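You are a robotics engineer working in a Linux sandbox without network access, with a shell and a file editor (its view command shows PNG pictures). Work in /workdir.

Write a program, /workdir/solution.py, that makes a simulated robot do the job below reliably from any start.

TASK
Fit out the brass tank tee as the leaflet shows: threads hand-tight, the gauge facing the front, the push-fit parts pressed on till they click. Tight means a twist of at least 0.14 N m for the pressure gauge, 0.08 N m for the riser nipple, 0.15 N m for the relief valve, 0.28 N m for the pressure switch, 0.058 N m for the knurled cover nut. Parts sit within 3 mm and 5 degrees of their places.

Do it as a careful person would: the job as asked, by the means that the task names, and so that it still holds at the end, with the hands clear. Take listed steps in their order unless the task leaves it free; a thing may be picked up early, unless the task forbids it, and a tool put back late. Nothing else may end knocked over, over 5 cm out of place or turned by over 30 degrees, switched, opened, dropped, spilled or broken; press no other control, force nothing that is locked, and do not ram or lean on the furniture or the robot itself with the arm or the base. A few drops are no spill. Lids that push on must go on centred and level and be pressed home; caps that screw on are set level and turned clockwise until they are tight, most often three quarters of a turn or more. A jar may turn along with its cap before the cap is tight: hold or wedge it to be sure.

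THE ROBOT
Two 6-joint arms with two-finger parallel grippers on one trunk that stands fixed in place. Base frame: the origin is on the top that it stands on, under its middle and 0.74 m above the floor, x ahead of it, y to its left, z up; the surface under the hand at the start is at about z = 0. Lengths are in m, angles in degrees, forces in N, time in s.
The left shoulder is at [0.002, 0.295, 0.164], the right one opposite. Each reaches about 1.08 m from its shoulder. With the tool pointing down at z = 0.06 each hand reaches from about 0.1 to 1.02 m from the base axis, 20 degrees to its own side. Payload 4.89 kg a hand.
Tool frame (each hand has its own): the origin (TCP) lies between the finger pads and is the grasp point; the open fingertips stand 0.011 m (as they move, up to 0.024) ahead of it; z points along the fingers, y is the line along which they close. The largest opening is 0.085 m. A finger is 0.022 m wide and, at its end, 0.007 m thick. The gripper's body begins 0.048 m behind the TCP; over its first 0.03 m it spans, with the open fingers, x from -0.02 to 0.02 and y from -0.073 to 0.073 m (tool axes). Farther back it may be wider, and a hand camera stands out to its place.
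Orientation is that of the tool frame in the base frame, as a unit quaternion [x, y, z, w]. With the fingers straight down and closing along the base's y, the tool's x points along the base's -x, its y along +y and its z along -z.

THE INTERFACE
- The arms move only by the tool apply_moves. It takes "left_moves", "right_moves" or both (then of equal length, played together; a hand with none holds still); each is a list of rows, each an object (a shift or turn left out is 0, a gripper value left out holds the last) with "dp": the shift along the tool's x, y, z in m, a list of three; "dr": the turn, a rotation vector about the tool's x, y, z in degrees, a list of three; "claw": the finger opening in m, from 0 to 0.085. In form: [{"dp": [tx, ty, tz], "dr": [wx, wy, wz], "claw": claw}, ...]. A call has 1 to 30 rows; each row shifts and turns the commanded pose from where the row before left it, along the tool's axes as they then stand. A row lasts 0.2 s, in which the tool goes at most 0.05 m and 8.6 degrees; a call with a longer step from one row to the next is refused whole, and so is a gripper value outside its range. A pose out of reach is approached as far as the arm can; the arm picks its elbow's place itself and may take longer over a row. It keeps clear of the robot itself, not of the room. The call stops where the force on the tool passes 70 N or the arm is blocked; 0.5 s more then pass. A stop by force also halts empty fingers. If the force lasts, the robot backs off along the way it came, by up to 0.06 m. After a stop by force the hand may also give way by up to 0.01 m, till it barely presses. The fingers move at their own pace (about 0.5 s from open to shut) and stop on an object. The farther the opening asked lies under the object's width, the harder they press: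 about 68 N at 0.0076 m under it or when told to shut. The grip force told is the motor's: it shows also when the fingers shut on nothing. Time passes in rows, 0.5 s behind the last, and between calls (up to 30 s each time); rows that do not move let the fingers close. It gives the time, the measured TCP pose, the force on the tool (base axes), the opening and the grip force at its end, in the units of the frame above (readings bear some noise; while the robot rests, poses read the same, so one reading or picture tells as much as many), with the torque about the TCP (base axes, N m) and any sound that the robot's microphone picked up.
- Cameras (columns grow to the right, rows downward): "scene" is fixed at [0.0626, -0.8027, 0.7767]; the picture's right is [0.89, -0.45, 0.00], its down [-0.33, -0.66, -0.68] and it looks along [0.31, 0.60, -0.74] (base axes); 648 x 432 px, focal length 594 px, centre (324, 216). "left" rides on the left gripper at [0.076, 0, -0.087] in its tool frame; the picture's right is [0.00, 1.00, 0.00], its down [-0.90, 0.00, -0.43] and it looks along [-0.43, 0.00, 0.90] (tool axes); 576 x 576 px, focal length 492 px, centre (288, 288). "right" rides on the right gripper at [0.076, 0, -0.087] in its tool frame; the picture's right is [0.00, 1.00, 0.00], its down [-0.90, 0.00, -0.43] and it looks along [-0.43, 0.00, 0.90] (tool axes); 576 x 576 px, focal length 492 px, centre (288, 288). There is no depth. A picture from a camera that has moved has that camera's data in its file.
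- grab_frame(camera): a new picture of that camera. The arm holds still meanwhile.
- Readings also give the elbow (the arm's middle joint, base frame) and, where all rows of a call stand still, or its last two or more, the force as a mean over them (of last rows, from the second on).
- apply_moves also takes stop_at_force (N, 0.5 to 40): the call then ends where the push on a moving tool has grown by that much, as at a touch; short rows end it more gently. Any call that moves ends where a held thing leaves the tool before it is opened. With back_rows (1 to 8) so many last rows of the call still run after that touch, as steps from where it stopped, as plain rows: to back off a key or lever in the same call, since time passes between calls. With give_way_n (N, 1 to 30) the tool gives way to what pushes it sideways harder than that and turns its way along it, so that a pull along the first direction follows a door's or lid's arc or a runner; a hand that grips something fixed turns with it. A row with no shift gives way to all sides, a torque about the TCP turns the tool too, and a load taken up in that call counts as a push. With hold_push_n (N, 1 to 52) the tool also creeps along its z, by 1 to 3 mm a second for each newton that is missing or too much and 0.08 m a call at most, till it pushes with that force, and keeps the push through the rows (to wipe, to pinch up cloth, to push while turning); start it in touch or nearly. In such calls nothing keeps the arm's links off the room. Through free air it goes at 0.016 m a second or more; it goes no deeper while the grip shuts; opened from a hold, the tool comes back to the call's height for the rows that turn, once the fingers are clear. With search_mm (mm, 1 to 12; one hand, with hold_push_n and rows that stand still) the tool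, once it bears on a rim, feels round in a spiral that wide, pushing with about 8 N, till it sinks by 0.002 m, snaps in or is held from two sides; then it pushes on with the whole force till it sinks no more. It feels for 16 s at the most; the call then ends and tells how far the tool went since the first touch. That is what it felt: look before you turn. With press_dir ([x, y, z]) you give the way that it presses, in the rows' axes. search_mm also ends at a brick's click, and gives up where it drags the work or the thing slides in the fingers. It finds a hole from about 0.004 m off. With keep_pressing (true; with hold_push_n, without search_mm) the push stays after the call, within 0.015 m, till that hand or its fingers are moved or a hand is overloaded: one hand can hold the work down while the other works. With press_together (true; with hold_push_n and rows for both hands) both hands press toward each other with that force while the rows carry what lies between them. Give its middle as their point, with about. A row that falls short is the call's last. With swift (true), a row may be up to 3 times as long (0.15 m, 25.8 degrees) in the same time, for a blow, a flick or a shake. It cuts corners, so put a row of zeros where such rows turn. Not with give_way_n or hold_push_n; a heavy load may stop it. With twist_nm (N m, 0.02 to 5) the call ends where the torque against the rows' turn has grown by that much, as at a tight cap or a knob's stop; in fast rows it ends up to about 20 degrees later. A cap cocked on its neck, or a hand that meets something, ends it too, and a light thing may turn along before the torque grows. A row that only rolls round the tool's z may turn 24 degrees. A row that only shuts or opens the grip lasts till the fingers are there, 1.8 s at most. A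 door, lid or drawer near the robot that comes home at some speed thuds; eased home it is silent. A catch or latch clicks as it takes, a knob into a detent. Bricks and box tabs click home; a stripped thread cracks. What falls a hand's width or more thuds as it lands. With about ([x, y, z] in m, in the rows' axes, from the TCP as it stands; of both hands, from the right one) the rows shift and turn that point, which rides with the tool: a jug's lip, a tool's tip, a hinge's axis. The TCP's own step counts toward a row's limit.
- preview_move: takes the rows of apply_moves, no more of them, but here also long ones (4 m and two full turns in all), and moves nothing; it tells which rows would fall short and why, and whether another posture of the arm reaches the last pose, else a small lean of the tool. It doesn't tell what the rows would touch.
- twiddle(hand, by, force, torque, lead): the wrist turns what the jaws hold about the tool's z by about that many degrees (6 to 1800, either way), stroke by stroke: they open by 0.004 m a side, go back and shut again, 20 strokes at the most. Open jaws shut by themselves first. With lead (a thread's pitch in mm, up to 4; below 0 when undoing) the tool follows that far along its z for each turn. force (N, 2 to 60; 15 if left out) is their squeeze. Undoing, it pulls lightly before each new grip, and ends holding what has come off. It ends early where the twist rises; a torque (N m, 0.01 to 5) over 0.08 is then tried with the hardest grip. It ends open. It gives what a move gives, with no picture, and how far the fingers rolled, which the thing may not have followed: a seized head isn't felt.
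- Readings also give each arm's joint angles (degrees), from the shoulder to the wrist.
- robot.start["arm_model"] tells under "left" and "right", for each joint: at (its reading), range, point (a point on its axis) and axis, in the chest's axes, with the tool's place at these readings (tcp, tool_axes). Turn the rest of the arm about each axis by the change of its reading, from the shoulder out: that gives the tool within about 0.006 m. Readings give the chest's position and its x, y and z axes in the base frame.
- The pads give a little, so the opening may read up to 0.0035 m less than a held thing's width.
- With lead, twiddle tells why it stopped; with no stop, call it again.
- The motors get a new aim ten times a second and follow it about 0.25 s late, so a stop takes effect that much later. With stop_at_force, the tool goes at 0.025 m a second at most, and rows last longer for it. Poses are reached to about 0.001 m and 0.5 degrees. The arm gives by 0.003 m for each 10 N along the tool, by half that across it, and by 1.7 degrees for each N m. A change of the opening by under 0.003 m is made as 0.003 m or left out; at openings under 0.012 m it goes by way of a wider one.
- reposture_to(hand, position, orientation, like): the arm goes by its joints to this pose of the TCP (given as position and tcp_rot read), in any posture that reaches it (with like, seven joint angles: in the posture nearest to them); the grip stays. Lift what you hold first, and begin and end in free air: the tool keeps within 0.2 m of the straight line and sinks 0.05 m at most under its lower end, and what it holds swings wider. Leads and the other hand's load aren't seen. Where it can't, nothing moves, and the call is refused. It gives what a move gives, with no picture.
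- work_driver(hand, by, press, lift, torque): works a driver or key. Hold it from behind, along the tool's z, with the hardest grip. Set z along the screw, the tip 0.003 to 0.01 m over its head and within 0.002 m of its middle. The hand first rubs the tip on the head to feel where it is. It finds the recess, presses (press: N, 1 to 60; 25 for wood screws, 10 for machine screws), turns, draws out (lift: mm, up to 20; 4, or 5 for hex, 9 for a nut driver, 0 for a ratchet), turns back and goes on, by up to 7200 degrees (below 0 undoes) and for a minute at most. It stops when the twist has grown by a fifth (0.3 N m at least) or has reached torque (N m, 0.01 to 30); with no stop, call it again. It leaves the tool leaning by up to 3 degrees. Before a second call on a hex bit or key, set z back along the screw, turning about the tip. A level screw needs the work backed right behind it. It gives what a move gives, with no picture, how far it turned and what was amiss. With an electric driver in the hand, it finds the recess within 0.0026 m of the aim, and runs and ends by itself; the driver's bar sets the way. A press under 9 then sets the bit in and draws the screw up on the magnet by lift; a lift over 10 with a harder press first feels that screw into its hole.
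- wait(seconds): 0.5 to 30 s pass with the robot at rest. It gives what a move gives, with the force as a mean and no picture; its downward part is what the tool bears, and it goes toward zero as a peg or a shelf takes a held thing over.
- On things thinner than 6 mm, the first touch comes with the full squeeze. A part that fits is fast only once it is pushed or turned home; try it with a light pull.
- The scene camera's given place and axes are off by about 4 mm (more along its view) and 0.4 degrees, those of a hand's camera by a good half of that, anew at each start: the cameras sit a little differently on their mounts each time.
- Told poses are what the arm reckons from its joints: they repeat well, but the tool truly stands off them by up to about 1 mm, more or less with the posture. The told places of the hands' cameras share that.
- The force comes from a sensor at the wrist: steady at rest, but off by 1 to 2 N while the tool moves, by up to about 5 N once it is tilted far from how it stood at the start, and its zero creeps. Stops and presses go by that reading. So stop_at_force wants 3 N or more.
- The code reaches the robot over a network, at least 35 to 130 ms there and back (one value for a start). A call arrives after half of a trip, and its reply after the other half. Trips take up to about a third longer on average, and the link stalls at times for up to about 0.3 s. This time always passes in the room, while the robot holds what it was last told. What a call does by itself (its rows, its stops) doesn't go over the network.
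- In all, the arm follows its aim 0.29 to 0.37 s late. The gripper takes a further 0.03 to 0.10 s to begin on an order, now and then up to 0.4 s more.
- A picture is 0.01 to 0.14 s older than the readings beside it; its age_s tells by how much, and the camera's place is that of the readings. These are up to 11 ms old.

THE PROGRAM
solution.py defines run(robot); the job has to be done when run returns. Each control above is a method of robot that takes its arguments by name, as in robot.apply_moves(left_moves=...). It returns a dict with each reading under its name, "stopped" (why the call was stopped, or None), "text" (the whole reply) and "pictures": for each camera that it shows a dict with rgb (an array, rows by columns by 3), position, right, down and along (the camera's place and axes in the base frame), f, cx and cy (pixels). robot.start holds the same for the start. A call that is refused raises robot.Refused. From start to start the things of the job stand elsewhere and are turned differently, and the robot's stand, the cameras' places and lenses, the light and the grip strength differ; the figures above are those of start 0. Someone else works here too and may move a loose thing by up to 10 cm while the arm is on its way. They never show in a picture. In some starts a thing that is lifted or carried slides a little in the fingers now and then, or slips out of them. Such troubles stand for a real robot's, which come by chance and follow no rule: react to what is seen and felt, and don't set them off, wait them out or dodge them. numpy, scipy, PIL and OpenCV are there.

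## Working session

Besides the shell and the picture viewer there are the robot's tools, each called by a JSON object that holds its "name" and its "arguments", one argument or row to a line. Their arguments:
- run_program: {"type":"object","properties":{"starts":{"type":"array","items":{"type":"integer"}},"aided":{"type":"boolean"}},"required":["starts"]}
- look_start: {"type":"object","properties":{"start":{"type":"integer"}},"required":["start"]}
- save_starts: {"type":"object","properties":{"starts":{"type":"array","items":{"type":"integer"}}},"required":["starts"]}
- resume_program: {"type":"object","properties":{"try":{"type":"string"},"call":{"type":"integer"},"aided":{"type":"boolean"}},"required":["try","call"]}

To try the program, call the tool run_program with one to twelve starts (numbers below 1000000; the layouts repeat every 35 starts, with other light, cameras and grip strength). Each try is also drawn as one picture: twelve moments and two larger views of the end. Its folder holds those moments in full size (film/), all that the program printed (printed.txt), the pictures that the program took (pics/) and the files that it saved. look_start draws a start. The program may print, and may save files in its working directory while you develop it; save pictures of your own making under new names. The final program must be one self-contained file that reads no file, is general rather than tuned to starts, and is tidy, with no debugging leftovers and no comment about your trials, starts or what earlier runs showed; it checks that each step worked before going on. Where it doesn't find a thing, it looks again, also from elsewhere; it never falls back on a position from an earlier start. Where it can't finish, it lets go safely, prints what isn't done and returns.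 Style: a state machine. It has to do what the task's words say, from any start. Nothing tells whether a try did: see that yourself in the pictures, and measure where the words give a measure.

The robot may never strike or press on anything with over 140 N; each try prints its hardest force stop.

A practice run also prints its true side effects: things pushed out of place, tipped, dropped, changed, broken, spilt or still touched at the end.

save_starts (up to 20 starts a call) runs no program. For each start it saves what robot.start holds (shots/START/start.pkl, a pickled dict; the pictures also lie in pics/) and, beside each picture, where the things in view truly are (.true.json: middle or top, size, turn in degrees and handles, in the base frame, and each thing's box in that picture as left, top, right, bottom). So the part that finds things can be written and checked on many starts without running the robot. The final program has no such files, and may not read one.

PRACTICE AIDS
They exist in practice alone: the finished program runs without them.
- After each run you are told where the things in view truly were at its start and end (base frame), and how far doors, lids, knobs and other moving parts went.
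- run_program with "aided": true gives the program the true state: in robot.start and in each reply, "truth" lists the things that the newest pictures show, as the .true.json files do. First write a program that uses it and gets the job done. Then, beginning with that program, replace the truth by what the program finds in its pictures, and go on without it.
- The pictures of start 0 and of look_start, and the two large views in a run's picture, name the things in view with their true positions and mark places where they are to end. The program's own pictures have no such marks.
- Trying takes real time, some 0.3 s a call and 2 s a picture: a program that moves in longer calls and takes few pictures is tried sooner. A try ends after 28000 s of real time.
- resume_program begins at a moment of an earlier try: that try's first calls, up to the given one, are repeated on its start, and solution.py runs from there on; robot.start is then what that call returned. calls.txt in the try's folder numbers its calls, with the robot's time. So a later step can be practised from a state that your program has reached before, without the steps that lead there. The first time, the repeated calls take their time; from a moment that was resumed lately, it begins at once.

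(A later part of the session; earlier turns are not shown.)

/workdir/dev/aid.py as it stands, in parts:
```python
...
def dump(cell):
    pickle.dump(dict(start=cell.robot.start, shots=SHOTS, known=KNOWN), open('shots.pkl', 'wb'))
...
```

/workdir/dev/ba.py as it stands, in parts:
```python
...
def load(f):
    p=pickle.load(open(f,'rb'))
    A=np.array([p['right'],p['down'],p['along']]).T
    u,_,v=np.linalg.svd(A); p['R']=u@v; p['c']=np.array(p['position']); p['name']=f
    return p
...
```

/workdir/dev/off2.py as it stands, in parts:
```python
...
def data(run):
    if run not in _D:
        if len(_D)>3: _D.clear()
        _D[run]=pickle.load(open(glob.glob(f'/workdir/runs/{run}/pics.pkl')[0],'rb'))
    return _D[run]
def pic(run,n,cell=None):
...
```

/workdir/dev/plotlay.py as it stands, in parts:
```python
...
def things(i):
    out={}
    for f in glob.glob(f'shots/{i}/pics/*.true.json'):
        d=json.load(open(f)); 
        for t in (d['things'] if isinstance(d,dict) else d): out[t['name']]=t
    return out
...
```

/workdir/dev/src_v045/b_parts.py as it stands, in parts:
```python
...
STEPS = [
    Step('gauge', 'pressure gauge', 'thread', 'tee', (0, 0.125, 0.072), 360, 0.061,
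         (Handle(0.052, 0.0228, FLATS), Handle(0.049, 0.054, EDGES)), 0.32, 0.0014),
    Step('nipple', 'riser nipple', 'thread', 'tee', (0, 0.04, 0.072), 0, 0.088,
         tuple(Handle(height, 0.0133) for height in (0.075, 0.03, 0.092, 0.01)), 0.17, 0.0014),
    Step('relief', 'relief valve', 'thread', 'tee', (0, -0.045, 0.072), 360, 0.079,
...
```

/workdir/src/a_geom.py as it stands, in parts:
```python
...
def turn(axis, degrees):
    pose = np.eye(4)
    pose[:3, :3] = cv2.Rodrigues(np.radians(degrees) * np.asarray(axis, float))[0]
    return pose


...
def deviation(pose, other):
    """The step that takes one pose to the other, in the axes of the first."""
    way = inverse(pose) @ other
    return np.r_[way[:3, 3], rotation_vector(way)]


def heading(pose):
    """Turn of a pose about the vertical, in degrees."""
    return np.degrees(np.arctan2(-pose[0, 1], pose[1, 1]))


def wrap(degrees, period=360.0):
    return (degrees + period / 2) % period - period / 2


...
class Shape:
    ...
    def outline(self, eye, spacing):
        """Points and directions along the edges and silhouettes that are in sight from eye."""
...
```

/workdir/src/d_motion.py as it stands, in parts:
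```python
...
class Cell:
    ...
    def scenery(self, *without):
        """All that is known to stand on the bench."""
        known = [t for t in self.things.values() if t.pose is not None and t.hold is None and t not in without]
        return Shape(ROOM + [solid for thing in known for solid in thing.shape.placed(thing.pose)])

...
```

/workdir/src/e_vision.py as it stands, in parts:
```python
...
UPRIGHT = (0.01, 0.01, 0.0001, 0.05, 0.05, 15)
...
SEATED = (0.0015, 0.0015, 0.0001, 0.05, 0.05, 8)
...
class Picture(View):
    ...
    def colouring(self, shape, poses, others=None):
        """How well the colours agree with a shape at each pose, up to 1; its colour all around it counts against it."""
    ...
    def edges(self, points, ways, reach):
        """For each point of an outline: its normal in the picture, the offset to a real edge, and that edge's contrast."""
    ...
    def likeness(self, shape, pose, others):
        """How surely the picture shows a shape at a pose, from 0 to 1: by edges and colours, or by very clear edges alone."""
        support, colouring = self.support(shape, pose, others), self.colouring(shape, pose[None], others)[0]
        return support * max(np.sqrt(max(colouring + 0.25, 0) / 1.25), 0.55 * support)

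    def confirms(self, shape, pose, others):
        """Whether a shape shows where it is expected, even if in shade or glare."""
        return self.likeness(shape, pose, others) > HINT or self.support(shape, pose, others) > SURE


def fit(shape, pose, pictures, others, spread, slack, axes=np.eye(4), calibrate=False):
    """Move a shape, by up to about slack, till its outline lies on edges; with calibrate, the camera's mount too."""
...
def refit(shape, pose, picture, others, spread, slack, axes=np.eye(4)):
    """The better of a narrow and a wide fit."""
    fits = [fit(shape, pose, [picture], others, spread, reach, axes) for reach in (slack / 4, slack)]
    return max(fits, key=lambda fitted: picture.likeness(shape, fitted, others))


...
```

```bash
cd /workdir; cat src/e_vision.py src/g_find.py
```

```text
# ---------------------------------------------------------------- seeing

# Spans of lightness, blueness and redness, as logarithms relative to the bench's wood.
TINTS = {
    'brass': ((-2.2, 0.3), (-2.0, -0.3), (-0.2, 0.55)),
    'grey': ((-1.4, 0.6), (0.14, 0.6), (-0.3, 0.0)),
    'dark': ((-4.0, -0.7), (0.05, 0.7), (-0.35, 0.08)),
    'drab': ((-4.0, 0.6), (0.12, 0.7), (-0.35, 0.03)),
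    'blue': ((-3.0, 0.1), (0.52, 2.0), (-1.0, 0.05)),
    'red': ((-2.2, 0.1), (-0.7, 0.3), (0.55, 1.5)),
}
COOL = {'grey', 'dark', 'drab'}
# How far a fit may be expected to move a pose: along x, y, z in m and about them in degrees.
UPRIGHT = (0.01, 0.01, 0.0001, 0.05, 0.05, 15)
TIPPED = (0.01, 0.01, 0.001, 6, 6, 15)
FALLEN = (0.01, 0.01, 0.003, 8, 8, 15)
SEATED = (0.0015, 0.0015, 0.0001, 0.05, 0.05, 8)
GRIPPED = (0.002, 0.0003, 0.0007, 0.1, 0.1, 0.1)
SLID = (0.003, 0.0003, 0.006, 0.1, 0.1, 0.1)
SWUNG = (0.005, 0.0003, 0.006, 0.5, 8, 0.3)
ROLLED = (0.0005, 0.0005, 0.0005, 0.3, 0.3, 8)
MOUNTING = (0.002, 0.002, 0.004, 0.3, 0.3, 0.3)
HINT, SURE = 0.27, 0.42  # likenesses: worth a closer look, and taken as found


def sample(image, pixels):
    flat = np.asarray(pixels, np.float32).reshape(-1, 2)
    rows = np.resize(flat, (-(-len(flat) // 1024), 1024, 2))
    values = cv2.remap(image, rows, None, cv2.INTER_LINEAR, borderMode=cv2.BORDER_REPLICATE)
    return values.reshape(-1, *image.shape[2:])[:len(flat)].reshape(pixels.shape[:-1] + image.shape[2:])


class View:
    """What a hand's camera can see while its arm has the given joints."""

    def __init__(self, hand, joints):
        lens = hand.cell.robot.start['pictures'][hand.name]
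        self.focal, self.centre = lens['f'], np.array([lens['cx'], lens['cy']]) - 0.5
        self.hand, self.told = hand, hand.arm.forward(joints)[0][0] @ CAMERA_MOUNT
        self.balls, self.radii = hand.balls(joints)

    @property
    def pose(self):
        return self.told @ self.hand.mount

    @property
    def eye(self):
        return self.pose[:3, 3]

    def project(self, points):
        local = (points - self.eye) @ self.pose[:3, :3]
        return local[..., :2] / np.maximum(local[..., 2:], 1e-3) * self.focal + self.centre

    def frames(self, pixels):
        return (np.abs(pixels - self.centre) < self.centre - 4).all(-1)

    def shows(self, points, others, margin=-0.0004):
        """Whether points lie in the picture, hidden neither by the robot nor by other things."""
        balls, radii, rays = self.balls[0] - self.eye, self.radii + 0.0015, points - self.eye
        along = unit(rays) @ balls.T
        inside = radii ** 2 - (balls ** 2).sum(1) + along ** 2
        enter = along - np.sqrt(np.abs(inside))
        hidden = (inside > 0) & (enter > 0.02) & (enter < np.linalg.norm(rays, axis=1)[:, None])
        return self.frames(self.project(points)) & ~hidden.any(1) & others.in_sight(self.eye, points, -margin)


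class Picture(View):
    """A picture from a hand's camera as the robot stands now."""

    def __init__(self, hand, data=None):
        super().__init__(hand, hand.joints)
        data = data or hand.cell.call('grab_frame', camera=hand.name)['pictures'][hand.name]
        self.image = cv2.GaussianBlur(data['rgb'].astype(np.float32), (0, 0), 0.6)
        self.told = shift(*data['position'])
        self.told[:3, :3] = Rotation.from_matrix(np.c_[data['right'], data['down'], data['along']]).as_matrix()
        balls, radii = hand.other.balls(hand.other.joints)
        self.balls, self.radii = np.concatenate([self.balls, balls], axis=1), np.r_[self.radii, radii]

    @cached_property
    def tints(self):
        """For each colour, how well each pixel fits it, from 0 to 1. Glare passes for brass."""
        smooth = cv2.GaussianBlur(self.image, (0, 0), 0.8)
        red, green, blue = np.log(smooth + 8).transpose(2, 0, 1)
        traits = np.stack([(red + green) / 2, blue - (red + green) / 2, red - green], axis=2)
        wood = traits[(np.abs(traits[..., 1:] - [-0.38, 0.17]) < [0.2, 0.15]).all(2)]
        if len(wood):
            traits -= np.median(wood[wood[:, 0] >= np.median(wood[:, 0])], axis=0)
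        traits[..., 1] += np.interp(traits[..., 0], (-2.0, -0.5, 0.0, 0.3), (0.25, 0, 0, -0.35)) * (traits[..., 1] < 0.05)
        maps = {}
        for name, spans in TINTS.items():
            low, high = np.float32(spans).T
            maps[name] = np.clip(0.5 + (np.minimum(traits - low, high - traits) / np.float32([0.4, 0.16, 0.1])).min(2), 0, 1)
        glare = np.clip(np.maximum((smooth[..., 0] - 234) / 18, (traits[..., 0] - 0.18) / 0.12), 0, 0.8)
        maps['brass'] = cv2.morphologyEx(np.maximum(maps['brass'], glare), cv2.MORPH_CLOSE, np.ones((3, 3)))
        return maps

    def spots(self, colour, height, spacing):
        """Grid points at a height on which the picture shows a colour."""
        pixels = 2.0 * np.argwhere(self.tints[colour][::2, ::2] > 0.7)[:, ::-1]
        rays = np.c_[(pixels - self.centre) / self.focal, np.ones(len(pixels))] @ self.pose[:3, :3].T
        rays = rays[unit(rays)[:, 2] < -0.25]
        points = self.eye + rays * (height - self.eye[2]) / rays[:, 2:]
        return np.unique(np.round(points * [1, 1, 0] / spacing), axis=0) * spacing + height * Z

    def colouring(self, shape, poses, others=None):
        """How well the colours agree with a shape at each pose, up to 1; its colour all around it counts against it."""
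        total, weight = np.zeros(len(poses)), np.full(len(poses), 1e-9)
        views = np.einsum('nji,nj->ni', poses[:, :3, :3], self.eye - poses[:, :3, 3]) - shape.middle
        bearing = (views @ BEARINGS.T).argmax(1)
        for colour in shape.looks.keys() & TINTS.keys():
            points, normals, showing = shape.looks[colour]
            # Upright faces mirror the bench, which spoils a cool colour.
            facing = showing[bearing] * (np.clip(poses[:, 2, :3] @ normals.T, 0.15, 1) if colour in ('grey', 'drab', 'blue') else 1)
            placed = points @ poses[:, :3, :3].transpose(0, 2, 1) + poses[:, None, :3, 3]
            pixels = self.project(placed)
            shown = self.frames(pixels) if others is None else self.shows(placed.reshape(-1, 3), others).reshape(facing.shape)
            damping = np.sqrt(facing.sum(1) + 2)
            total += (facing * shown * (2 * sample(self.tints[colour], pixels) - 1)).sum(1) / damping
            weight += (facing * np.where(shown, 1, 0.5)).sum(1) / damping
        centres = poses[:, :3, :3] @ shape.middle + poses[:, :3, 3]
        ring = self.project(centres[:, None] + 0.7 * shape.size * RING[::4, :2] @ self.pose[:3, :2].T)
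        return total / weight - 0.6 * (sample(self.tints[shape.colour], ring) * self.frames(ring)).mean(1)

    def outline(self, shape, pose, others):
        """The points and directions of a shape's edges that the picture shows."""
        distance = np.linalg.norm(apply(pose, shape.middle) - self.eye)
        points, ways = shape.outline(apply(inverse(pose), self.eye), max(3 * distance / self.focal, shape.size / 120))
        points, ways = apply(pose, points), ways @ pose[:3, :3].T
        shown = self.shows(points, others)
        return points[shown], ways[shown]

    def edges(self, points, ways, reach):
        """For each point of an outline: its normal in the picture, the offset to a real edge, and that edge's contrast."""
        pixels = self.project(points)
        along = unit(self.project(points + 1e-4 * ways) - pixels)
        normals = along[:, ::-1] * [1, -1]
        offsets = np.arange(-reach - 1.5, reach + 1.6, 0.5)
        line = pixels[:, None] + normals[:, None] * offsets[:, None]
        profile = sum(sample(self.image, line + k * along[:, None]) for k in (-1, 0, 1)) / 3
        slope = np.linalg.norm(profile[:, 4:] - profile[:, :-4], axis=2)
        before, here, after, offsets = slope[:, :-2], slope[:, 1:-1], slope[:, 2:], offsets[3:-3]
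        contrast = here / (profile[:, 3:-3].mean(2) + 25) * ((here > before) & (here >= after))
        best = np.arange(len(points)), (np.sqrt(contrast) * np.exp(-(offsets / reach) ** 2)).argmax(1)
        finer = 0.25 * (before - after)[best] / np.minimum((before - 2 * here + after)[best], -1e-6)
        return normals, offsets[best[1]] + np.clip(finer, -0.25, 0.25), contrast[best]

    def leverage(self, points, normals, frame):
        """Pixels that outline points move along their normals for a unit of each of a frame's six freedoms."""
        moved = [apply(frame @ nudge(step) @ inverse(frame), points) for step in 1e-4 * np.eye(6)]
        return ((self.project(np.array(moved)) - self.project(points)) * normals).sum(2).T / 1e-4

    def support(self, shape, pose, others):
        """The share of a shape's outline on which the picture has an edge."""
        points, ways = self.outline(shape, pose, others)
        if len(points) < 12:
            return 0.0
        _, offsets, contrast = self.edges(points, ways, 4)
        return np.mean(np.exp(-(offsets / 1.5) ** 2) * np.clip(contrast / 0.15, 0, 1))

    def likeness(self, shape, pose, others):
        """How surely the picture shows a shape at a pose, from 0 to 1: by edges and colours, or by very clear edges alone."""
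        support, colouring = self.support(shape, pose, others), self.colouring(shape, pose[None], others)[0]
        return support * max(np.sqrt(max(colouring + 0.25, 0) / 1.25), 0.55 * support)

    def confirms(self, shape, pose, others):
        """Whether a shape shows where it is expected, even if in shade or glare."""
        return self.likeness(shape, pose, others) > HINT or self.support(shape, pose, others) > SURE


def fit(shape, pose, pictures, others, spread, slack, axes=np.eye(4), calibrate=False):
    """Move a shape, by up to about slack, till its outline lies on edges; with calibrate, the camera's mount too."""
    frame = shift(*apply(pose, shape.middle) - axes[:3, 3]) @ axes
    hand, state, fitted = pictures[0].hand, np.zeros(12), pose
    stiffness = np.diag(1 / np.r_[spread, MOUNTING if calibrate else np.full(6, 1e-9)] ** 2)
    state[6:] = calibrate * deviation(np.eye(4), hand.mount)
    widest = slack * pictures[0].focal / np.linalg.norm(frame[:3, 3] - pictures[0].eye)
    for reach in np.geomspace(max(widest, 4), 2.5, 6):
        rows, offsets, weights = [], [], []
        for picture in pictures:
            points, ways = picture.outline(shape, fitted, others)
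            if len(points):
                normals, offset, contrast = picture.edges(points, ways, reach)
                rows.append(np.c_[picture.leverage(points, normals, frame), -picture.leverage(points, normals, picture.pose)])
                offsets.append(offset)
                weights.append(np.clip(contrast / 0.25, 0, 1) * min(1, 60 / len(points)))
        if not rows:
            break
        rows, offsets, weights, step = np.concatenate(rows), np.concatenate(offsets), np.concatenate(weights), np.zeros(12)
        for _ in range(6):
            weighted = rows.T * weights / (1 + ((offsets - rows @ step) / (0.3 * reach)) ** 2) ** 2
            step = np.linalg.solve(weighted @ rows + stiffness, weighted @ offsets - stiffness @ state)
        state += step
        fitted = frame @ nudge(state[:6]) @ inverse(frame) @ pose
        if calibrate:
            hand.mount = nudge(state[6:])
    return fitted @ turn(Z, -deviation(pose, fitted)[5]) if shape.plain else fitted


def refit(shape, pose, picture, others, spread, slack, axes=np.eye(4)):
    """The better of a narrow and a wide fit."""
    fits = [fit(shape, pose, [picture], others, spread, reach, axes) for reach in (slack / 4, slack)]
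    return max(fits, key=lambda fitted: picture.likeness(shape, fitted, others))


def fit_heading(shape, pose, picture, others, spread, reach):
    """A pose turned about its own axis, by up to about reach, to where it fits best."""
    fits = [fit(shape, pose @ turn(Z, yaw), [picture], others, spread, 0.003) for yaw in range(-reach, reach + 1, 10)]
    return max(fits, key=lambda fitted: picture.support(shape, fitted, others) + picture.likeness(shape, fitted, others)
               - 0.15 * abs(deviation(pose, fitted)[5]) / reach)


def fit_in_hand(shape, hold, picture, others):
    """The pose of a held part: as it was gripped, a little slid, or, if neither shows, slid far or swung between the pads."""
    tool = picture.hand.measured

    def attempt(sunk, swing, spread, slack, handicap):
        start = tool @ shift(z=sunk) @ turn(Y, swing) @ hold
        pose = refit(shape, start, picture, others, spread, slack, tool)
        return picture.likeness(shape, pose, others) - handicap, picture.support(shape, pose, others), pose

    fits = [attempt(0, 0, GRIPPED, 0.003, 0), attempt(0.007, 0, SLID, 0.008, 0.06), *(attempt(sunk, 0, SWUNG, 0.008, 0.08) for sunk in (0, 0.007))]
    if max(fits, key=itemgetter(0))[1] < 0.46:
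        fits += [attempt(sunk, swing, SWUNG, 0.006, 0.1 + 0.003 * abs(swing))
                 for sunk, swing in product((-0.004, 0.003, 0.01, 0.016), range(-30, 31, 15))]
    return max(fits, key=itemgetter(0))[2]


def spun(shape, pose, picture, others, spread):
    """A sided shape turned about its axis, and end for end if it lies, to where it fits best."""
    middle = shift(z=shape.middle[2])
    ends = [np.eye(4)] + [middle @ turn(X, 180) @ inverse(middle)] * int(abs(pose[2, 2]) < 0.3)
    poses = np.array([pose @ end @ turn(Z, yaw) for end in ends for yaw in range(0, 360, 6)])
    lowest = (poses[:, 2, :3] @ shape.corners.T).min(1) + poses[:, 2, 3]
    best = (picture.colouring(shape, poses) - (lowest < -0.004)).argmax()
    return max(pose, fit(shape, poses[best], [picture], others, spread, 0.003), key=lambda p: picture.likeness(shape, p, others))


def guesses(shape, rests, yaws, picture, others, allowed):
    """Rough poses at which the colours of a picture agree with a shape in one of its rests."""
    spacing, anchor = min(shape.size / 9, 0.015), shape.looks[shape.colour][0].mean(0)
    alike = Shape(ROOM[1:2] + [s for s in others.solids if s.colour == shape.colour or {s.colour, shape.colour} <= COOL])
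    poses = []
    for rest in rests:
        spots = picture.spots(shape.colour, apply(rest, anchor)[2], spacing)
        ground = spots * [1, 1, 0] + apply(rest, shape.corners)[:, 2].min() * Z
        spots = spots[allowed(spots) & (others.distances(ground).min(0) < 0.002)]
        behind = picture.eye + (spots - picture.eye) * picture.eye[2] / (picture.eye[2] - spots[:, 2:])
        spots = spots[picture.shows(spots, others, 0.004) & picture.shows(behind, alike, 0.004)]
        for yaw in (0,) if shape.plain and abs(rest[2, 2]) > 0.99 else yaws:
            turned = turn(Z, yaw) @ rest
            poses.append(np.tile(turned, (len(spots), 1, 1)))
            poses[-1][:, :3, 3] += spots - apply(turned, anchor)
    poses = np.concatenate(poses)
    if not len(poses):
        return []
    scores = np.concatenate([picture.colouring(shape, poses[k:k + 2000]) for k in range(0, len(poses), 2000)])
    centres, rough = poses[:, :3, :3] @ anchor + poses[:, :3, 3], []
    for count in (6, 2, 2, 2, 2):
        if scores.max() < -0.15:
            break
        here = np.flatnonzero(np.linalg.norm(centres - centres[scores.argmax()], axis=1) < min(shape.size, 0.1) / 2)
        here = here[np.argsort(-scores[here])]
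        firsts = np.sort(np.unique(poses[here, 2, :3].round(2), axis=0, return_index=True)[1])
        rough += list(poses[here[firsts[:count]]])
        scores[here] = -1
    for index, pose in enumerate(rough):
        for scale in (1, 1, 0.5, 0.3):
            centre, steps = shift(*apply(pose, anchor)), scale * NEIGHBOURS * [spacing / 2, spacing / 2, 0.4 * (yaws[1] - yaws[0])]
            near = np.array([shift(x, y) @ centre @ turn(Z, yaw) @ inverse(centre) @ pose for x, y, yaw in steps])
            rough[index] = pose = near[picture.colouring(shape, near).argmax()]
    return rough


def sightings(shape, poses, picture, others):
    """Rough poses fitted to the edges of a picture: (likeness, pose), the best first."""
    found = []
    for pose in poses:
        spread = UPRIGHT if abs(pose[2, 2]) > 0.99 else TIPPED
        pose = refit(shape, pose, picture, others, spread, min(shape.size / 6, 0.022))
        found.append(spun(shape, pose, picture, others, spread) if shape.sided else pose)
    return ranked(shape, found, [picture], others)


def agreed(shape, poses, pictures, others):
    """Poses, and those that lie also end for end, fitted to pictures from several sides at once."""
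    middles = [shift(*apply(pose, shape.corners).mean(0)) for pose in poses]
    turned = [middle @ turn(Z, 180) @ inverse(middle) @ pose for middle, pose in zip(middles, poses) if abs(pose[2, 2]) < 0.5]
    return ranked(shape, [fit(shape, pose, pictures, others, FALLEN, 0.006) for pose in (*poses, *turned)], pictures, others)


def ranked(shape, poses, pictures, others):
    """(Likeness, pose) for those of the poses that are distinct and not inside another thing, the best first."""
    found, skin = [], shape.skin(shape.size / 12)[0]
    for pose in poses:
        distinct = all(np.abs(apply(pose - other, skin)).max() > 0.001 for _, other in found)
        sunk = (others.distances(apply(pose, skin)).min(0) < -0.0055).mean()
        if distinct and sunk < (0.35 if pose[2, 2] > 0.99 else 0.1):  # an upright part may stand in a hole
            shares = np.array([picture.shows(apply(pose, skin), others).mean() for picture in pictures])
            found.append((np.mean([picture.likeness(shape, pose, others) for picture in pictures] * np.minimum(shares / 0.5, 1)), pose))
    return sorted(found, key=lambda sighting: -sighting[0])


# ---------------------------------------------------------------- finding

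ANY_WAY, FACING = range(0, 360, 20), range(-30, 31, 10)


def look(cell, points, distance, others, hands=None, yaws=range(0, 360, 30), avoid=()):
    """A picture from a place that shows as many of the points as can be, and not from the places in avoid."""
    target, options = points.mean(0), []
    scales = (1.0, 1.35) if distance < 0.4 else (1.0, 0.8)
    for hand in hands or cell.hands:
        stances = [*product(yaws, (10, -10, -25, 28), scales), *product(yaws, (-70, -50, 28), (1.1, 1.9) if distance < 0.25 else ())]
        turns = [turn(Z, yaw) @ DOWN @ turn(Y, tilt) @ CAMERA_MOUNT for yaw, tilt, _ in stances]
        poses = [shift(*target) @ shift(*-camera[:3, 3]) @ camera @ shift(z=-distance * stance[2]) @ inverse(CAMERA_MOUNT)
                 for camera, stance in zip(turns, stances)]
        joints = hand.arm.solve(np.array(poses))
        for index in np.flatnonzero(hand.room(joints, TRAVEL_GAP, alone=True) >= 0):
            view, (_, tilt, scale) = View(hand, joints[index]), stances[index]
            shown = view.shows(points, others, 0.002).mean()
            effort = np.abs(joints[index] - hand.joints) @ [1, 0.5, 0.5, 0.3, 0.3, 0.2] + 300 * np.linalg.norm(target - hand.arm.foot)
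            stale = sum(np.linalg.norm(view.eye - eye) < 0.5 * distance for eye in avoid)
            if shown > 0:
                options.append((shown - effort / 1500 - abs(tilt) / 300 - 0.4 * abs(scale - 1) - 0.4 * stale, view, joints[index]))
    options.sort(key=lambda option: -option[0])
    for _, view, joints in islice((option for option in options if option[1].hand.can_pan(option[2])), 8):
        with suppress(Setback):
            view.hand.travel(view.told @ inverse(CAMERA_MOUNT), sight=np.linspace(view.eye, target, 12))
            return Picture(view.hand)
    return None


def on_bench(cell, points):
    tee = cell.things['tee'].pose
    flat = points[:, :2] if tee is None else apply(inverse(tee), points)[:, :2]
    low, high = ((0.0, -0.7), (0.75, 0.7)) if tee is None else BENCH
    return ((flat > low) & (flat < high)).all(1)


def sweep(cell, near, distance, album):
    """The album's pictures, then new ones till all the bench that can be seen has been, outward from near."""
    unseen = np.array(list(product(np.arange(-0.1, 0.71, 0.03), np.arange(-0.9, 0.9, 0.03), [0.012])))
    unseen = unseen[on_bench(cell, unseen) & (cell.scenery().distances(unseen)[1:].min(0) > 0.008)]
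    for index in range(len(album) + 30):
        if index >= len(album):
            if not len(unseen):
                return
            apart = np.linalg.norm(unseen[:, None] - unseen, axis=2)
            worth = np.exp(-(apart / (0.4 * distance)) ** 2).sum(1) ** 0.5 / (0.3 + np.linalg.norm(unseen - near, axis=1))
            apart = apart[worth.argmax()]
            picture = look(cell, unseen[apart < 0.45 * distance], distance, cell.scenery())
            unseen = unseen[apart > (0.04 if picture else 0.1)]
            if picture is None:
                continue
            album.append(picture)
        picture = album[min(index, len(album) - 1)]
        yield picture
        near_enough = np.linalg.norm(unseen - picture.eye, axis=1) < 1.35 * distance
        unseen = unseen[~(near_enough & picture.shows(unseen, cell.scenery(), 0.012))]


def around(shape, pose):
    return [shift(*step) @ pose for step in NEIGHBOURS[::3] * min(shape.size / 25, 0.015)]


def locate(cell, thing, rests, yaws=ANY_WAY, shape=None, album=None, distances=(0.52, 0.33), likely=()):
    """Find a thing: likely places and pictures of the bench give hints, and close looks at each hint decide. Returns whether it was found."""
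    shape, others, refuted = shape or thing.shape, cell.scenery(thing), []
    near = thing.fell if thing.fell is not None else thing.pose[:3, 3] if thing.pose is not None else 0.35 * X
    sides, likely = 1 if thing.fell is None else 3, [pose for pose in (*likely, thing.pose) if pose is not None]
    for hand in cell.hands:
        if hand.opening < 0.08 and hand.room(hand.joints, CLOSE_GAP, 0.085)[0] > 0:
            hand.grip(0.085)

    def seen(picture, *hints):
        rough = guesses(shape, rests, yaws, picture, others, lambda points: on_bench(cell, points))
        return sightings(shape, [*hints, *rough], picture, others)

    def hints():
        yield from ((SURE, pose) for pose in likely)
        for distance, pictures in zip(distances, ([] if album is None else album, [])):
            for picture in sweep(cell, near, distance, pictures):
                yield from seen(picture)

    for likeness, pose in hints():
        centre, pictures, pool = apply(pose, shape.middle), [], []
        if likeness < HINT or sum(np.linalg.norm(centre - spot) < 0.015 for spot in refuted) >= 1 + (likeness > SURE):
            continue
        if len(refuted) >= 20:
            break
        refuted.append(centre)
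        for _ in range(sides + 2):
            points = apply(pose, shape.skin(shape.size / 7)[0])
            close = look(cell, points[points[:, 2] > 0.004], np.clip(1.15 * shape.size, 0.22, 0.6), others, avoid=[p.eye for p in pictures])
            if close is None and likeness > SURE and thing.pose is None:
                thing.pose = pose
                raise Setback(f'the {thing.name} cannot be seen from close by')
            found = seen(close, *likely, *around(shape, pose)) if close else []
            if not found or found[0][0] < HINT:
                break
            if np.linalg.norm(apply(found[0][1] - pose, shape.middle)) > max(0.015, shape.size / 4 * (sides > 1)):
                likeness, pose = found[0]
                pictures, pool = [], []
                continue
            pictures.append(close)
            pool += [pose for _, pose in found[:5]]
            likeness, pose = (agreed(shape, pool, pictures[-sides:], others) or found if sides > 1 else found)[0]
            if likeness > SURE and len(pictures) >= sides:
                thing.pose, thing.sure, thing.seen = pose, True, close
                return True
    return False


def calibrate(hand):
    """Learn how a hand's camera sits from pictures of the tee taken all round it. Returns the tee's pose."""
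    cell, tee = hand.cell, hand.cell.things['tee']
    others, pictures = cell.scenery(tee), []
    points = apply(tee.pose @ shift(y=-0.04 * hand.arm.side, z=0.078), 0.02 * RING[::8] * [1, 4, 0])
    for yaw, distance in zip((0, 90, 180, 270), (0.21, 0.34, 0.21, 0.24)):
        pictures.append(look(cell, points, distance, others, [hand], (yaw, yaw - 20, yaw + 20)))
    pictures, pose = [picture for picture in pictures if picture], tee.pose
    if len(pictures) >= 3:
        for slack in (0.006, 0.002):
            pose = fit(tee.shape, pose, pictures, others, UPRIGHT, slack, calibrate=True)
        if np.median([picture.support(tee.shape, pose, others) for picture in pictures]) > SURE:
            return pose
    hand.mount = np.eye(4)
    raise Setback(f'the {hand.name} camera could not be checked on the tee')


def survey(cell, album):
    """Find the tee, the leaflet and the racks, calibrate the cameras, and then place the racks' parts exactly."""
    things, level = cell.things, [np.eye(4)]
    loaded = {name: Shape(SHAPES[name].solids + [solid for part, slot in slots.items() for solid in SHAPES[part].placed(slot)], colour)
              for name, (colour, slots) in RACKS.items()}

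    def stock(name):
        for part, slot in RACKS[name][1].items():
            things[part].pose, things[part].sure = things[name].pose @ slot, True

    for name in ('tee', 'leaflet', *RACKS):
        if not things[name].sure and not locate(cell, things[name], level, FACING, loaded.get(name), album):
            raise Setback(f'the {name} was not found')
        if name in RACKS:
            stock(name)
    poses = [calibrate(hand) for hand in cell.hands]
    things['tee'].pose = poses[0] @ nudge(deviation(*poses) / 2)
    for name, (_, slots) in RACKS.items():
        rack, others = things[name], cell.scenery(things[name], *map(things.get, slots))
        rack.pose = refit(loaded[name], rack.pose, rack.seen, others, UPRIGHT, 0.008)
        stock(name)


def usual_rests(cell, thing):
    """How a part may be found: standing, or lying if it is apt to; once it has fallen, any way up and on any flat top."""
    if thing.fell is None:
        return thing.shape.rests[:6 if thing.shape.sided else 1]
    tops = {round(solid.pose[2, 3] + solid.half[2], 4) for solid in cell.scenery(thing).solids[len(ROOM):]
            if solid.sharp and solid.half[:2].min() > 0.025 and solid.pose[2, 2] > 0.99}
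    return [shift(z=top) @ rest for top in {0, *tops} for rest in thing.shape.rests]


def track(cell, thing, hand):
    """Check in a new picture that a thing is still where it was, and better its pose. Returns the picture."""
    picture, others, shape = Picture(hand), cell.scenery(thing), thing.shape
    spread = UPRIGHT if abs(thing.pose[2, 2]) > 0.99 else TIPPED
    pose = refit(shape, thing.pose, picture, others, spread, 0.006)
    if picture.likeness(shape, pose, others) < SURE:
        fits = [fit(shape, start, [picture], others, spread, 0.002) for start in around(shape, thing.pose)]
        pose = max(pose, *fits, key=lambda fitted: picture.likeness(shape, fitted, others) + 0.5 * picture.support(shape, fitted, others)
                   - 15 * np.linalg.norm(apply(fitted - thing.pose, shape.middle)))
    if not picture.confirms(shape, pose, others):
        thing.sure = False
        raise Setback(f'the {thing.name} is no longer where it was')
    thing.pose = pose
    return picture
```

```bash
cd /workdir; cat dev/spy.py dev/short.py dev/wrong.py; echo ------; cat dev/v2.py; echo -----; cat dev/v1.py; echo ----; cat dev/mem.py; echo; echo ----; cat dev/off2.py; cat lg.sh; ls; ls dev | head -80; cp -r src dev/src_v047
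```

```text
# ================================================================ development logging (not part of the final program)
import pickle, time
np.set_printoptions(precision=4, suppress=True, linewidth=200)
LOG = open('log.txt', 'w'); T0 = time.time(); KNOWN = {}; PICS = []; JOB = []; SAID = set()
TRUE = {'pressure gauge':'gauge','riser nipple':'nipple','relief valve':'relief','pressure switch':'switch','switch cover':'cover','knurled cover nut':'nut',
        'push-fit ball valve':'valve','blue pipe stub':'pipe','push-fit end cap':'cap','leaflet':'leaflet'}
def say(*a):
    LOG.write(' '.join(str(x) for x in a) + '\n'); LOG.flush()
def tr(k):
    t = KNOWN.get(k); return f"true {t['centre']} y{wrap(t['yaw'] + 90):.0f} t{t['tilt']} z{t['foot_top_z'][0]}" if t else ''
def ps(p):
    return None if p is None else f"{(p[:3, 3] * 1000).round(1)} y{heading(p):.1f} up{p[2, :3].round(2)}"
def wrapped(owner, name):
    def deco(f):
        old = owner[name] if isinstance(owner, dict) else getattr(owner, name)
        new = lambda *a, **k: f(old, *a, **k)
        new.__name__ = name
        owner.__setitem__(name, new) if isinstance(owner, dict) else setattr(owner, name, new)
    return deco
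G = globals()
@wrapped(Cell, 'call')
def _(old, cell, tool, **k):
    r = old(cell, tool, **k)
    for t in r.get('truth') or []:
        if t['name'] in TRUE: KNOWN[TRUE[t['name']]] = t
    if tool == 'reposture_to': say('    reposture', k['hand'], r['stopped'], r[k['hand'] + '_joint angles'])
    if tool == 'apply_moves':
        h = 'left' if 'left_moves' in k else 'right'; o = {a: b for a, b in k.items() if not a.endswith('moves')}
        extra = [l for l in r['text'].split('\n') if l.startswith(('heard', 'stops so', 'the left tool', 'the right tool'))]
        if 'out of reach' in r['text'] or 'blocked' in (r['stopped'] or ''): say('    !!', [l for l in r['text'].split('\n') if 'out of reach' in l or 'blocked' in l], r['left_joint angles'], r['right_joint angles'], r[h+'_grip_width'])
        extra = [l for l in extra if l not in SAID or l.startswith('heard')]; SAID.update(extra)
        o.pop('press_dir', None)
        if 'twist_nm' in o: o['twist_nm'] = round(o['twist_nm'], 2)
        if 'search_mm' in o: o = {'search': o['hold_push_n']}; extra = [l for l in r['text'].split('\n') if 'left_' not in l and 'right_' not in l and not l.startswith(('t:', 'chest', 'stops so', 'stopped'))]
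        if r['stopped'] or extra or 'search' in o or 'hold_push_n' in o or 'twist_nm' in o:
            say('    .', h[0], o, f"p{r[h+'_position']} r{r[h+'_joint angles'][6]} F{r[h+'_ft_force']} M{r[h+'_moment'][2]} w{r[h+'_grip_width']}", (r['stopped'] or '').split('hand): ')[-1][:40], extra or '')
    return r
@wrapped(Picture, '__init__')
def _(old, self, hand, data=None):
    cell = hand.cell
    data = data or cell.call('grab_frame', camera=hand.name)['pictures'][hand.name]
    old(self, hand, data); self.n = len(PICS); job = JOB[0] if JOB else None
    PICS.append(dict(hand=hand.name, pic={**data, 'rgb': cv2.imencode('.jpg', data['rgb'][..., ::-1], [cv2.IMWRITE_JPEG_QUALITY, 97, cv2.IMWRITE_JPEG_SAMPLING_FACTOR, cv2.IMWRITE_JPEG_SAMPLING_FACTOR_444])[1]},
                     reply={k: v for k, v in cell.reply.items() if k not in ('pictures', 'arm_model', 'text')}, mounts=[h.mount for h in cell.hands], known=dict(KNOWN),
                     things={k: (t.pose, t.hold) for k, t in cell.things.items()}, state=job and (job.now, job.steps and job.step.part)))
@wrapped(G, 'sightings')
def _(old, shape, poses, picture, *a):
    t = time.time(); r = old(shape, poses, picture, *a)
    name = next((k for k, s in SHAPES.items() if s is shape), 'rack')
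    if r and r[0][0] > 0.15: say('    see', name, picture.n, [f'{l:.2f} {(p[:2, 3] * 1000).round().astype(int)}' for l, p in r[:3] if l > 0.15], f'{time.time() - t:.1f}s')
    return r
@wrapped(G, 'refit')
def _(old, shape, pose, picture, others, spread, slack, axes=np.eye(4)):
    p = old(shape, pose, picture, others, spread, slack, axes)
    if JOB[0].now not in ('look_around', 'find'):
        d = deviation(shift(*pose[:3, 3] - axes[:3, 3]) @ axes, p @ inverse(pose) @ shift(*pose[:3, 3] - axes[:3, 3]) @ axes)
        say('    fit', picture.n, f'L{picture.likeness(shape, p, others):.2f} s{picture.support(shape, p, others):.2f}', (d[:3] * 1000).round(1), d[3:].round(1), ps(p), tr(JOB[0].step.part))
    return p
@wrapped(G, 'fit_heading')
def _(old, shape, pose, picture, others, spread, reach):
    p = old(shape, pose, picture, others, spread, reach); say('    heading', picture.n, f's{picture.support(shape, p, others):.2f}', ps(p), tr(JOB[0].step.part)); return p
@wrapped(G, 'fit_in_hand')
def _(old, shape, hold, picture, others):
    JOB[0].now = 'find'; p = old(shape, hold, picture, others); JOB[0].now = 'carry'; d = deviation(np.eye(4), inverse(picture.hand.measured) @ p @ inverse(hold))
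    say('    inhand', picture.n, f'L{picture.likeness(shape, p, others):.2f} s{picture.support(shape, p, others):.2f}', (d[:3] * 1000).round(1), d[3:].round(1), ps(p), tr(JOB[0].step.part)); return p
@wrapped(G, 'locate')
def _(old, cell, thing, *a, **k):
    r = old(cell, thing, *a, **k); say('  located' if r else '  NOT FOUND', thing.name, r and thing.seen.n, ps(thing.pose), tr(thing.name)); return r
@wrapped(G, 'calibrate')
def _(old, hand):
    r = old(hand); d = deviation(np.eye(4), hand.mount); say('  calibrated', hand.name, (d[:3] * 1000).round(1), d[3:].round(2), ps(r)); return r
for name in [n for n, f in vars(Job).items() if callable(f) and f.__code__.co_argcount == 1 and n not in ('run', 'lower', 'go_on', 'front_view')]:
    @wrapped(Job, name)
    def _(old, job, name=name):
        if name == 'pick': say('  plan', job.plan.final, 'grip', ps(job.plan.grip), 'goal', ps(job.plan.goal))
        job.now = name; say(name, job.steps and job.step.part, job.plan and job.hand.name, f"t={job.cell.reply['t']:.0f} real={time.time() - T0:.0f}",
                            f'lag{job.lag:.1f} h{job.height * 1000:.1f} w{job.hand.opening:.4f}' if job.plan and job.steps and job.thing.hold is not None else '')
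        try: return old(job)
        except Setback as e: say('SETBACK', name, e, job.plan and f'w{job.hand.opening}', job.steps and tr(job.step.part)); raise
def run(robot):
    job = Job(robot); job.now = 'start'; JOB.append(job)
    try: job.run()
    finally:
        say('END', {k: tr(k) for k in KNOWN})
        pickle.dump(dict(start={k: v for k, v in robot.start.items()}, pics=PICS), open('pics.pkl', 'wb'))
LIMIT = 5500
@wrapped(Cell, 'call')
def _(old, cell, tool, **k):
    if time.time() - T0 > LIMIT: say('TIME IS UP'); raise TimeoutError
    return old(cell, tool, **k)

# practice: first fittings are put on askew
DONE = set()
for name in ('start_thread', 'slide_on'):
    @wrapped(Job, name)
    def _(old, job):
        if job.step.part in WRONG and job.step.part not in DONE:
            DONE.add(job.step.part); goal = job.plan.goal; job.plan.goal = goal @ turn(Z, WRONG[job.step.part])
            job.hand.line(shift(z=0.05) @ job.plan.goal @ inverse(job.thing.hold), 0.01)
            try: return old(job)
            finally: job.plan.goal = goal
        return old(job)
@wrapped(Job, 'release')
def _(old, job):
    if job.step.part in LOOSEN and job.step not in job.fitted:
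        job.turn_part(-22, 2, 1.0); job.let_go(job.plan.goal); job.hand.line(shift(z=0.075) @ job.hand.pose, 0.02); job.fitted.append(job.step)
        return job.go_on
    if job.step.part == 'switch' and job.step not in job.fitted: job.cell.jolted = bool(LOOSEN)
    return old(job)
WRONG, LOOSEN = {}, ()
run0 = run
def run(robot):
    global WRONG, LOOSEN
    if abs(robot.start['right_position'][1] + 0.7853) < 0.0003: WRONG = {'gauge': 10, 'relief': -10, 'valve': 12}
    elif abs(robot.start['right_position'][1] + 0.2405) < 0.0003: WRONG, LOOSEN = {'switch': -8, 'valve': -12}, ('gauge', 'relief')
    run0(robot)
------
from off2 import *
k=int(sys.argv[1]); i=0
for d in sorted(glob.glob('/workdir/runs/04*/pics.pkl')):
    run=d.split('/')[-2]; i+=1
    if i%2!=k: continue
    try: D=data(run)
    except Exception as e: continue
    row=[]
    for n,p in enumerate(D['pics']):
        if p['state'] and p['state'][0] in('check','inspect') and p['state'][1] in ('gauge','relief','switch','cover','valve'):
            name=p['state'][1]; cell,P=pic(run,n); t=cell.things[name]; O=cell.scenery(t); rep=next(s.repeat for s in STEPS if s.part==name)
            pose=refit(t.shape,t.pose,P,O,UPRIGHT,.006); t0=time.time()
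            f=fit_heading(t.shape,pose,P,O,SEATED,rep//2); true=p['known'][name]['yaw']+90
            row.append(f'{name}:{wrap(heading(f)-true,rep):.1f}')
    print(run,*row,f'{time.time()-t0:.1f}s' if row else '',flush=True)
-----
from off2 import *
import os
out=[]
for d in sorted(glob.glob('/workdir/runs/0[34]*/pics.pkl')):
    run=d.split('/')[-2]
    if int(run[:3])<35: continue
    try: D=data(run)
    except Exception as e: continue
    for n,p in enumerate(D['pics']):
        if p['state'] and tuple(p['state'])==('carry','valve') and p['things']['valve'][1] is not None and 'valve' in p['known']:
            cell,P=pic(run,n); t=cell.things['valve']; O=cell.scenery()
            if (P.tool@t.hold)[2,2]<.99 or (P.tool@t.hold)[2,3]<.12: continue
            pose=fit_in_hand(t.shape,t.hold,P,O); true=wrap(p['known']['valve']['yaw']+90)
            gy=heading(inverse(t.hold)@inverse(DOWN))
            base=pose@turn(Z,true-heading(pose))
            row=[]
            for yaw in range(-60,61,15):
                f=fit(t.shape,base@turn(Z,yaw),[P],O,ROLLED,0.003)
                row.append((wrap(heading(f)-true),P.support(t.shape,f,O),P.likeness(t.shape,f,O)))
            red=apply(base,t.shape.looks['red'][0]); vis=P.shows(red,O).mean()
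            print(run,n,f'grip{gy:.0f} err{heading(pose)-true:.1f} vis{vis:.2f}',' '.join(f'{a:.0f}:{100*s:.0f}/{100*l:.0f}' for a,s,l in row),flush=True)
----
import sys,resource,tracemalloc
sys.argv=['x']; exec(open('psim.py').read().split("if __name__")[0])
print('base',resource.getrusage(0).ru_maxrss//1024)
W=layout(26); W['nut']=shift(.36,-.498)
print(play(26,W)); print('peak',resource.getrusage(0).ru_maxrss//1024)

----
"""Offline access to the pictures of a spied run."""
import os; os.environ['OMP_NUM_THREADS']='1'; os.environ['OPENBLAS_NUM_THREADS']='1'
import sys,pickle,glob,types,time
m=types.ModuleType('sol'); sys.modules['sol']=m
for f in sorted(glob.glob('/workdir/src/[a-h]_*.py')): exec(compile(open(f).read(),f,'exec'),m.__dict__)
globals().update({k:v for k,v in m.__dict__.items() if not k.startswith('__')})
cv2.setNumThreads(1); np.set_printoptions(precision=3,suppress=True,linewidth=180)
from meas import save
_D={}
def data(run):
    if run not in _D:
        if len(_D)>3: _D.clear()
        _D[run]=pickle.load(open(glob.glob(f'/workdir/runs/{run}/pics.pkl')[0],'rb'))
    return _D[run]
def pic(run,n,cell=None):
    d=data(run); p=d['pics'][n]; fresh=cell is None
    cell=cell or Cell(types.SimpleNamespace(start=d['start'])); cell.reply=p['reply']
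    if fresh:
        for h,M in zip(cell.hands,p['mounts']): h.mount=M
        for k,(a,b) in p['things'].items(): cell.things[k].pose,cell.things[k].hold=a,b
    hand=next(h for h in cell.hands if h.name==p['hand'])
    P=Picture(hand,{**p['pic'],'rgb':cv2.imdecode(p['pic']['rgb'],1)[...,::-1]}); P.meta=p; P.tool=hand.measured
    return cell,P
def pose_of(P,name):
    t=P.hand.cell.things[name]; return t.pose if t.hold is None else P.tool@t.hold
def crop(P,shape,poses,size=300,pad=1.4,label='',others=None,full=False):
    O=others or Shape(ROOM[:1]); uv=P.project(apply(poses[0],shape.corners)); c=(uv.min(0)+uv.max(0))/2; h=np.ptp(uv,axis=0).max()/2*pad+6
    if full or h>288: c=np.array([288,288]); h=288
    k=-size/2/h; M=np.array([[k,0,size/2-k*c[0]],[0,k,size/2-k*c[1]]]); im=cv2.warpAffine((255*(P.image/255)**.7).astype(np.uint8),M,(size,size),flags=cv2.INTER_CUBIC)
    for p,col in zip(poses,((0,255,255),(255,0,255))):
        for u in P.project(P.outline(shape,p,O)[0])@M[:,:2].T+M[:,2]:
            if 0<=u.min() and u.max()<size-2: im[int(u[1]):int(u[1])+2,int(u[0]):int(u[0])+2]=col
    cv2.putText(im,label,(2,12),0,.45,(255,255,255)); return im
if __name__=='__main__':
    size,cols=int(sys.argv[1]),int(sys.argv[2]); ims=[]
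    for a in sys.argv[3:]:
        if 'start' in a: run=a; continue
        n,*k=a.split(':'); cell,P=pic(run,int(n)); name=k[0].replace('_',' ') if k and k[0] else P.meta['state'][1]; t=cell.things[name]; O=cell.scenery(t); p=pose_of(P,name)
        if p is None: ims.append(crop(P,t.shape,[shift(z=-5)],size,label=a,full=True)); continue
        if 'r' in k[1:]: p=refit(t.shape,p,P,O,UPRIGHT if p[2,2]>.99 else TIPPED,.006)
        ims.append(crop(P,t.shape,[p],size,label=f"{a} {P.meta['state'] and P.meta['state'][0]} {P.likeness(t.shape,p,O):.2f}",others=O,full='f' in k[1:]))
    save(ims,cols)
#!/bin/bash
# lg.sh RUN FROM_PATTERN LINES
sed -n "/$2/,\$p" /workdir/runs/$1/log.txt | grep -v "^    see" | head -${3:-40} | sed -E "s/the force on the tool changed by as much ?/STOPF/; s/the torque grew by the amount asked; the ?/STOPT/; s/\{'stop_at_force': ([0-9]+)\}/f\1/; s/\{'twist_nm': ([0-9.]+)\}/t\1/; s/, /,/g; s/ +/ /g; s/up\[ ?-?0\. -?0\. 1\. ?\]//; s/the (left|right) tool went since the first touch//; s/'//g" | cut -c1-${4:-200}
__pycache__
dev
last.sh
lg.sh
mk.sh
pics
runs
shots
solution.py
src
start0
viz
aid.py
armchk.py
b1.py
b2.py
ba.py
cal0.pkl
capture.py
carries.pkl
carries0.res
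carries1.res
circ.py
col.py
det.py
dims.py
drop.py
e1.py
e2.py
e3.py
e4.py
e5.py
e6.py
e7.py
e8.py
ed.py
ev.py
exp1.py
exp_catch.py
exp_fold.py
exp_post.py
fake.py
g1.py
inhand.py
lib0.py
loc.py
loc2.py
m1.py
m2.py
m3.py
meas.py
mem.py
mont.py
near.py
off.py
off2.py
opt.py
opt2.py
ov.py
plotlay.py
ps.sh
psim.py
rnd.py
round.py
short.py
show.py
spy.py
src_v024
src_v027
src_v030
src_v038
src_v041
src_v045
t1.py
t2.py
t3.py
t4.py
t5.py
t6.py
t7.py
t8.py
t9.py
tab.py
trust.py
v1.py
v2.py
v3.py
v3_0.pkl
v3_1.pkl
v4.py
wrong.py
```

```bash
cd /workdir/dev; ls ../runs | tail -32 | tr '\n' ' '; cat > v5.py <<'E'
from off2 import *
k=int(sys.argv[1]); i=0; out=[]
def matches(P,shape,pose,O):
    points,ways=P.outline(shape,pose,O)
    if len(points)<12: return np.zeros(12)
    _,offsets,contrast=P.edges(points,ways,4)
    return np.exp(-(offsets/1.5)**2)*np.clip(contrast/0.15,0,1)
for d in sorted(glob.glob('/workdir/runs/04*/pics.pkl')):
    run=d.split('/')[-2]; i+=1
    if i%2!=k: continue
    try: D=data(run)
    except Exception as e: continue
    for n,p in enumerate(D['pics']):
        if not p['state']: continue
        st,name=p['state']
        if name in p['known'] and (st in('check','inspect','release') and name in ('gauge','relief','switch','cover','valve') or st=='pick' and name in ('relief','valve')):
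            cell,P=pic(run,n); t=cell.things[name]; O=cell.scenery(t); rep=next(s.repeat for s in STEPS if s.part==name)
            if t.hold is not None or t.pose[2,2]<.99 or p['known'][name]['tilt']>3: continue
            pose=refit(t.shape,t.pose,P,O,UPRIGHT,.006); true=p['known'][name]['yaw']+90
            if not P.confirms(t.shape,pose,O): continue
            c=[]
            for yaw in range(-rep//2,rep//2+1,10):
                f=fit(t.shape,pose@turn(Z,yaw),[P],O,SEATED,.003)
                c.append((wrap(heading(f)-true,rep),deviation(pose,f)[5],matches(P,t.shape,f,O),P.likeness(t.shape,f,O),P.colouring(t.shape,f[None],O)[0]))
            out.append((run,n,st,name,rep,wrap(heading(pose)-true,rep),c))
    pickle.dump(out,open(f'v5_{k}.pkl','wb'))
E
(timeout 570 python3 v5.py 0 & timeout 570 python3 v5.py 1; wait); ls -la v5_*
```

```text
041_start90 042_start44 043_start3 043_start65 044_start350 044_start351 044_start356 044_start357 044_start358 044_start44 045_start350 045_start357 046_start350 046_start357 046_start358 046_start359 046_start360 046_start361 046_start362 046_start363 047_start365 047_start366 047_start368 047_start369 047_start371 047_start373 047_start374 047_start375 047_start376 047_start378 047_start381 047_start382 -rw-r--r-- 1 agent agent 16860651 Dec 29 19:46 v5_0.pkl
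-rw-r--r-- 1 agent agent 18406023 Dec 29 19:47 v5_1.pkl
```

```bash
cd /workdir/dev; cat > v6.py <<'E'
import pickle,numpy as np,collections
R=sum((pickle.load(open(f'v5_{k}.pkl','rb')) for k in (0,1)),[])
print(len(R))
def old(c,rep,N): return c[2].mean()+c[3]-0.15*abs(c[1])/(rep/2)
def mk(b,wl,wp,wc=0): return lambda c,rep,N: (c[2]-b).sum()/N+wl*c[3]-wp*abs(c[1])/(rep/2)+wc*c[4]
S={'old':old}
for b in (0.2,.3,.4):
  for wl in (0,1):
    for wp in (0.05,.15,.3): S[f'b{b} l{wl} p{wp}']=mk(b,wl,wp)
for n,f in S.items():
    errs=collections.defaultdict(list)
    for run,k,st,name,rep,e0,cs in R:
        N=np.mean([len(c[2]) for c in cs]); b=max(cs,key=lambda c:f(c,rep,N)); errs[(st=='pick')*'p'+name].append(abs(b[0]))
    print(f'{n:18}',' '.join(f'{k}:{(np.array(v)>3).sum()}/{(np.array(v)>10).sum()}/{len(v)}' for k,v in errs.items()))
f=mk(.3,1,.15)
for run,k,st,name,rep,e0,cs in R:
    N=np.mean([len(c[2]) for c in cs]); b=max(cs,key=lambda c:f(c,rep,N))
    if abs(b[0])>6 or (abs(e0)>6 and st=='pick') or (abs(b[0])>3 and st!='pick'): print(run,k,st,name,f'e0 {e0:.0f} -> {b[0]:.0f}',end=' | ')
E
python3 v6.py
```

```text
202
old                gauge:0/0/24 prelief:0/0/46 relief:0/0/22 switch:0/0/22 cover:0/0/19 pvalve:3/2/49 valve:0/0/20
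b0.2 l0 p0.05      gauge:0/0/24 prelief:0/0/46 relief:0/0/22 switch:0/0/22 cover:0/0/19 pvalve:3/0/49 valve:0/0/20
b0.2 l0 p0.15      gauge:0/0/24 prelief:0/0/46 relief:0/0/22 switch:0/0/22 cover:0/0/19 pvalve:2/0/49 valve:0/0/20
b0.2 l0 p0.3       gauge:0/0/24 prelief:0/0/46 relief:0/0/22 switch:0/0/22 cover:0/0/19 pvalve:1/0/49 valve:1/1/20
b0.2 l1 p0.05      gauge:0/0/24 prelief:0/0/46 relief:0/0/22 switch:0/0/22 cover:0/0/19 pvalve:2/1/49 valve:0/0/20
b0.2 l1 p0.15      gauge:0/0/24 prelief:0/0/46 relief:0/0/22 switch:0/0/22 cover:0/0/19 pvalve:2/1/49 valve:0/0/20
b0.2 l1 p0.3       gauge:0/0/24 prelief:0/0/46 relief:0/0/22 switch:0/0/22 cover:0/0/19 pvalve:2/1/49 valve:0/0/20
b0.3 l0 p0.05      gauge:0/0/24 prelief:0/0/46 relief:0/0/22 switch:0/0/22 cover:0/0/19 pvalve:2/0/49 valve:0/0/20
b0.3 l0 p0.15      gauge:0/0/24 prelief:0/0/46 relief:0/0/22 switch:0/0/22 cover:0/0/19 pvalve:1/0/49 valve:0/0/20
b0.3 l0 p0.3       gauge:0/0/24 prelief:0/0/46 relief:0/0/22 switch:0/0/22 cover:0/0/19 pvalve:1/0/49 valve:1/1/20
b0.3 l1 p0.05      gauge:0/0/24 prelief:0/0/46 relief:0/0/22 switch:0/0/22 cover:0/0/19 pvalve:3/2/49 valve:0/0/20
b0.3 l1 p0.15      gauge:0/0/24 prelief:0/0/46 relief:0/0/22 switch:0/0/22 cover:0/0/19 pvalve:2/1/49 valve:0/0/20
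b0.3 l1 p0.3       gauge:0/0/24 prelief:0/0/46 relief:0/0/22 switch:0/0/22 cover:0/0/19 pvalve:2/1/49 valve:0/0/20
b0.4 l0 p0.05      gauge:0/0/24 prelief:0/0/46 relief:1/0/22 switch:0/0/22 cover:0/0/19 pvalve:2/1/49 valve:0/0/20
b0.4 l0 p0.15      gauge:0/0/24 prelief:0/0/46 relief:0/0/22 switch:0/0/22 cover:0/0/19 pvalve:1/0/49 valve:0/0/20
b0.4 l0 p0.3       gauge:0/0/24 prelief:0/0/46 relief:0/0/22 switch:0/0/22 cover:0/0/19 pvalve:1/0/49 valve:1/1/20
b0.4 l1 p0.05      gauge:0/0/24 prelief:0/0/46 relief:0/0/22 switch:0/0/22 cover:0/0/19 pvalve:3/2/49 valve:0/0/20
b0.4 l1 p0.15      gauge:0/0/24 prelief:0/0/46 relief:0/0/22 switch:0/0/22 cover:0/0/19 pvalve:2/1/49 valve:0/0/20
b0.4 l1 p0.3       gauge:0/0/24 prelief:0/0/46 relief:0/0/22 switch:0/0/22 cover:0/0/19 pvalve:2/1/49 valve:0/0/20
041_start65 63 pick valve e0 5 -> -13 | 044_start44 88 pick valve e0 1 -> -8 | 
```

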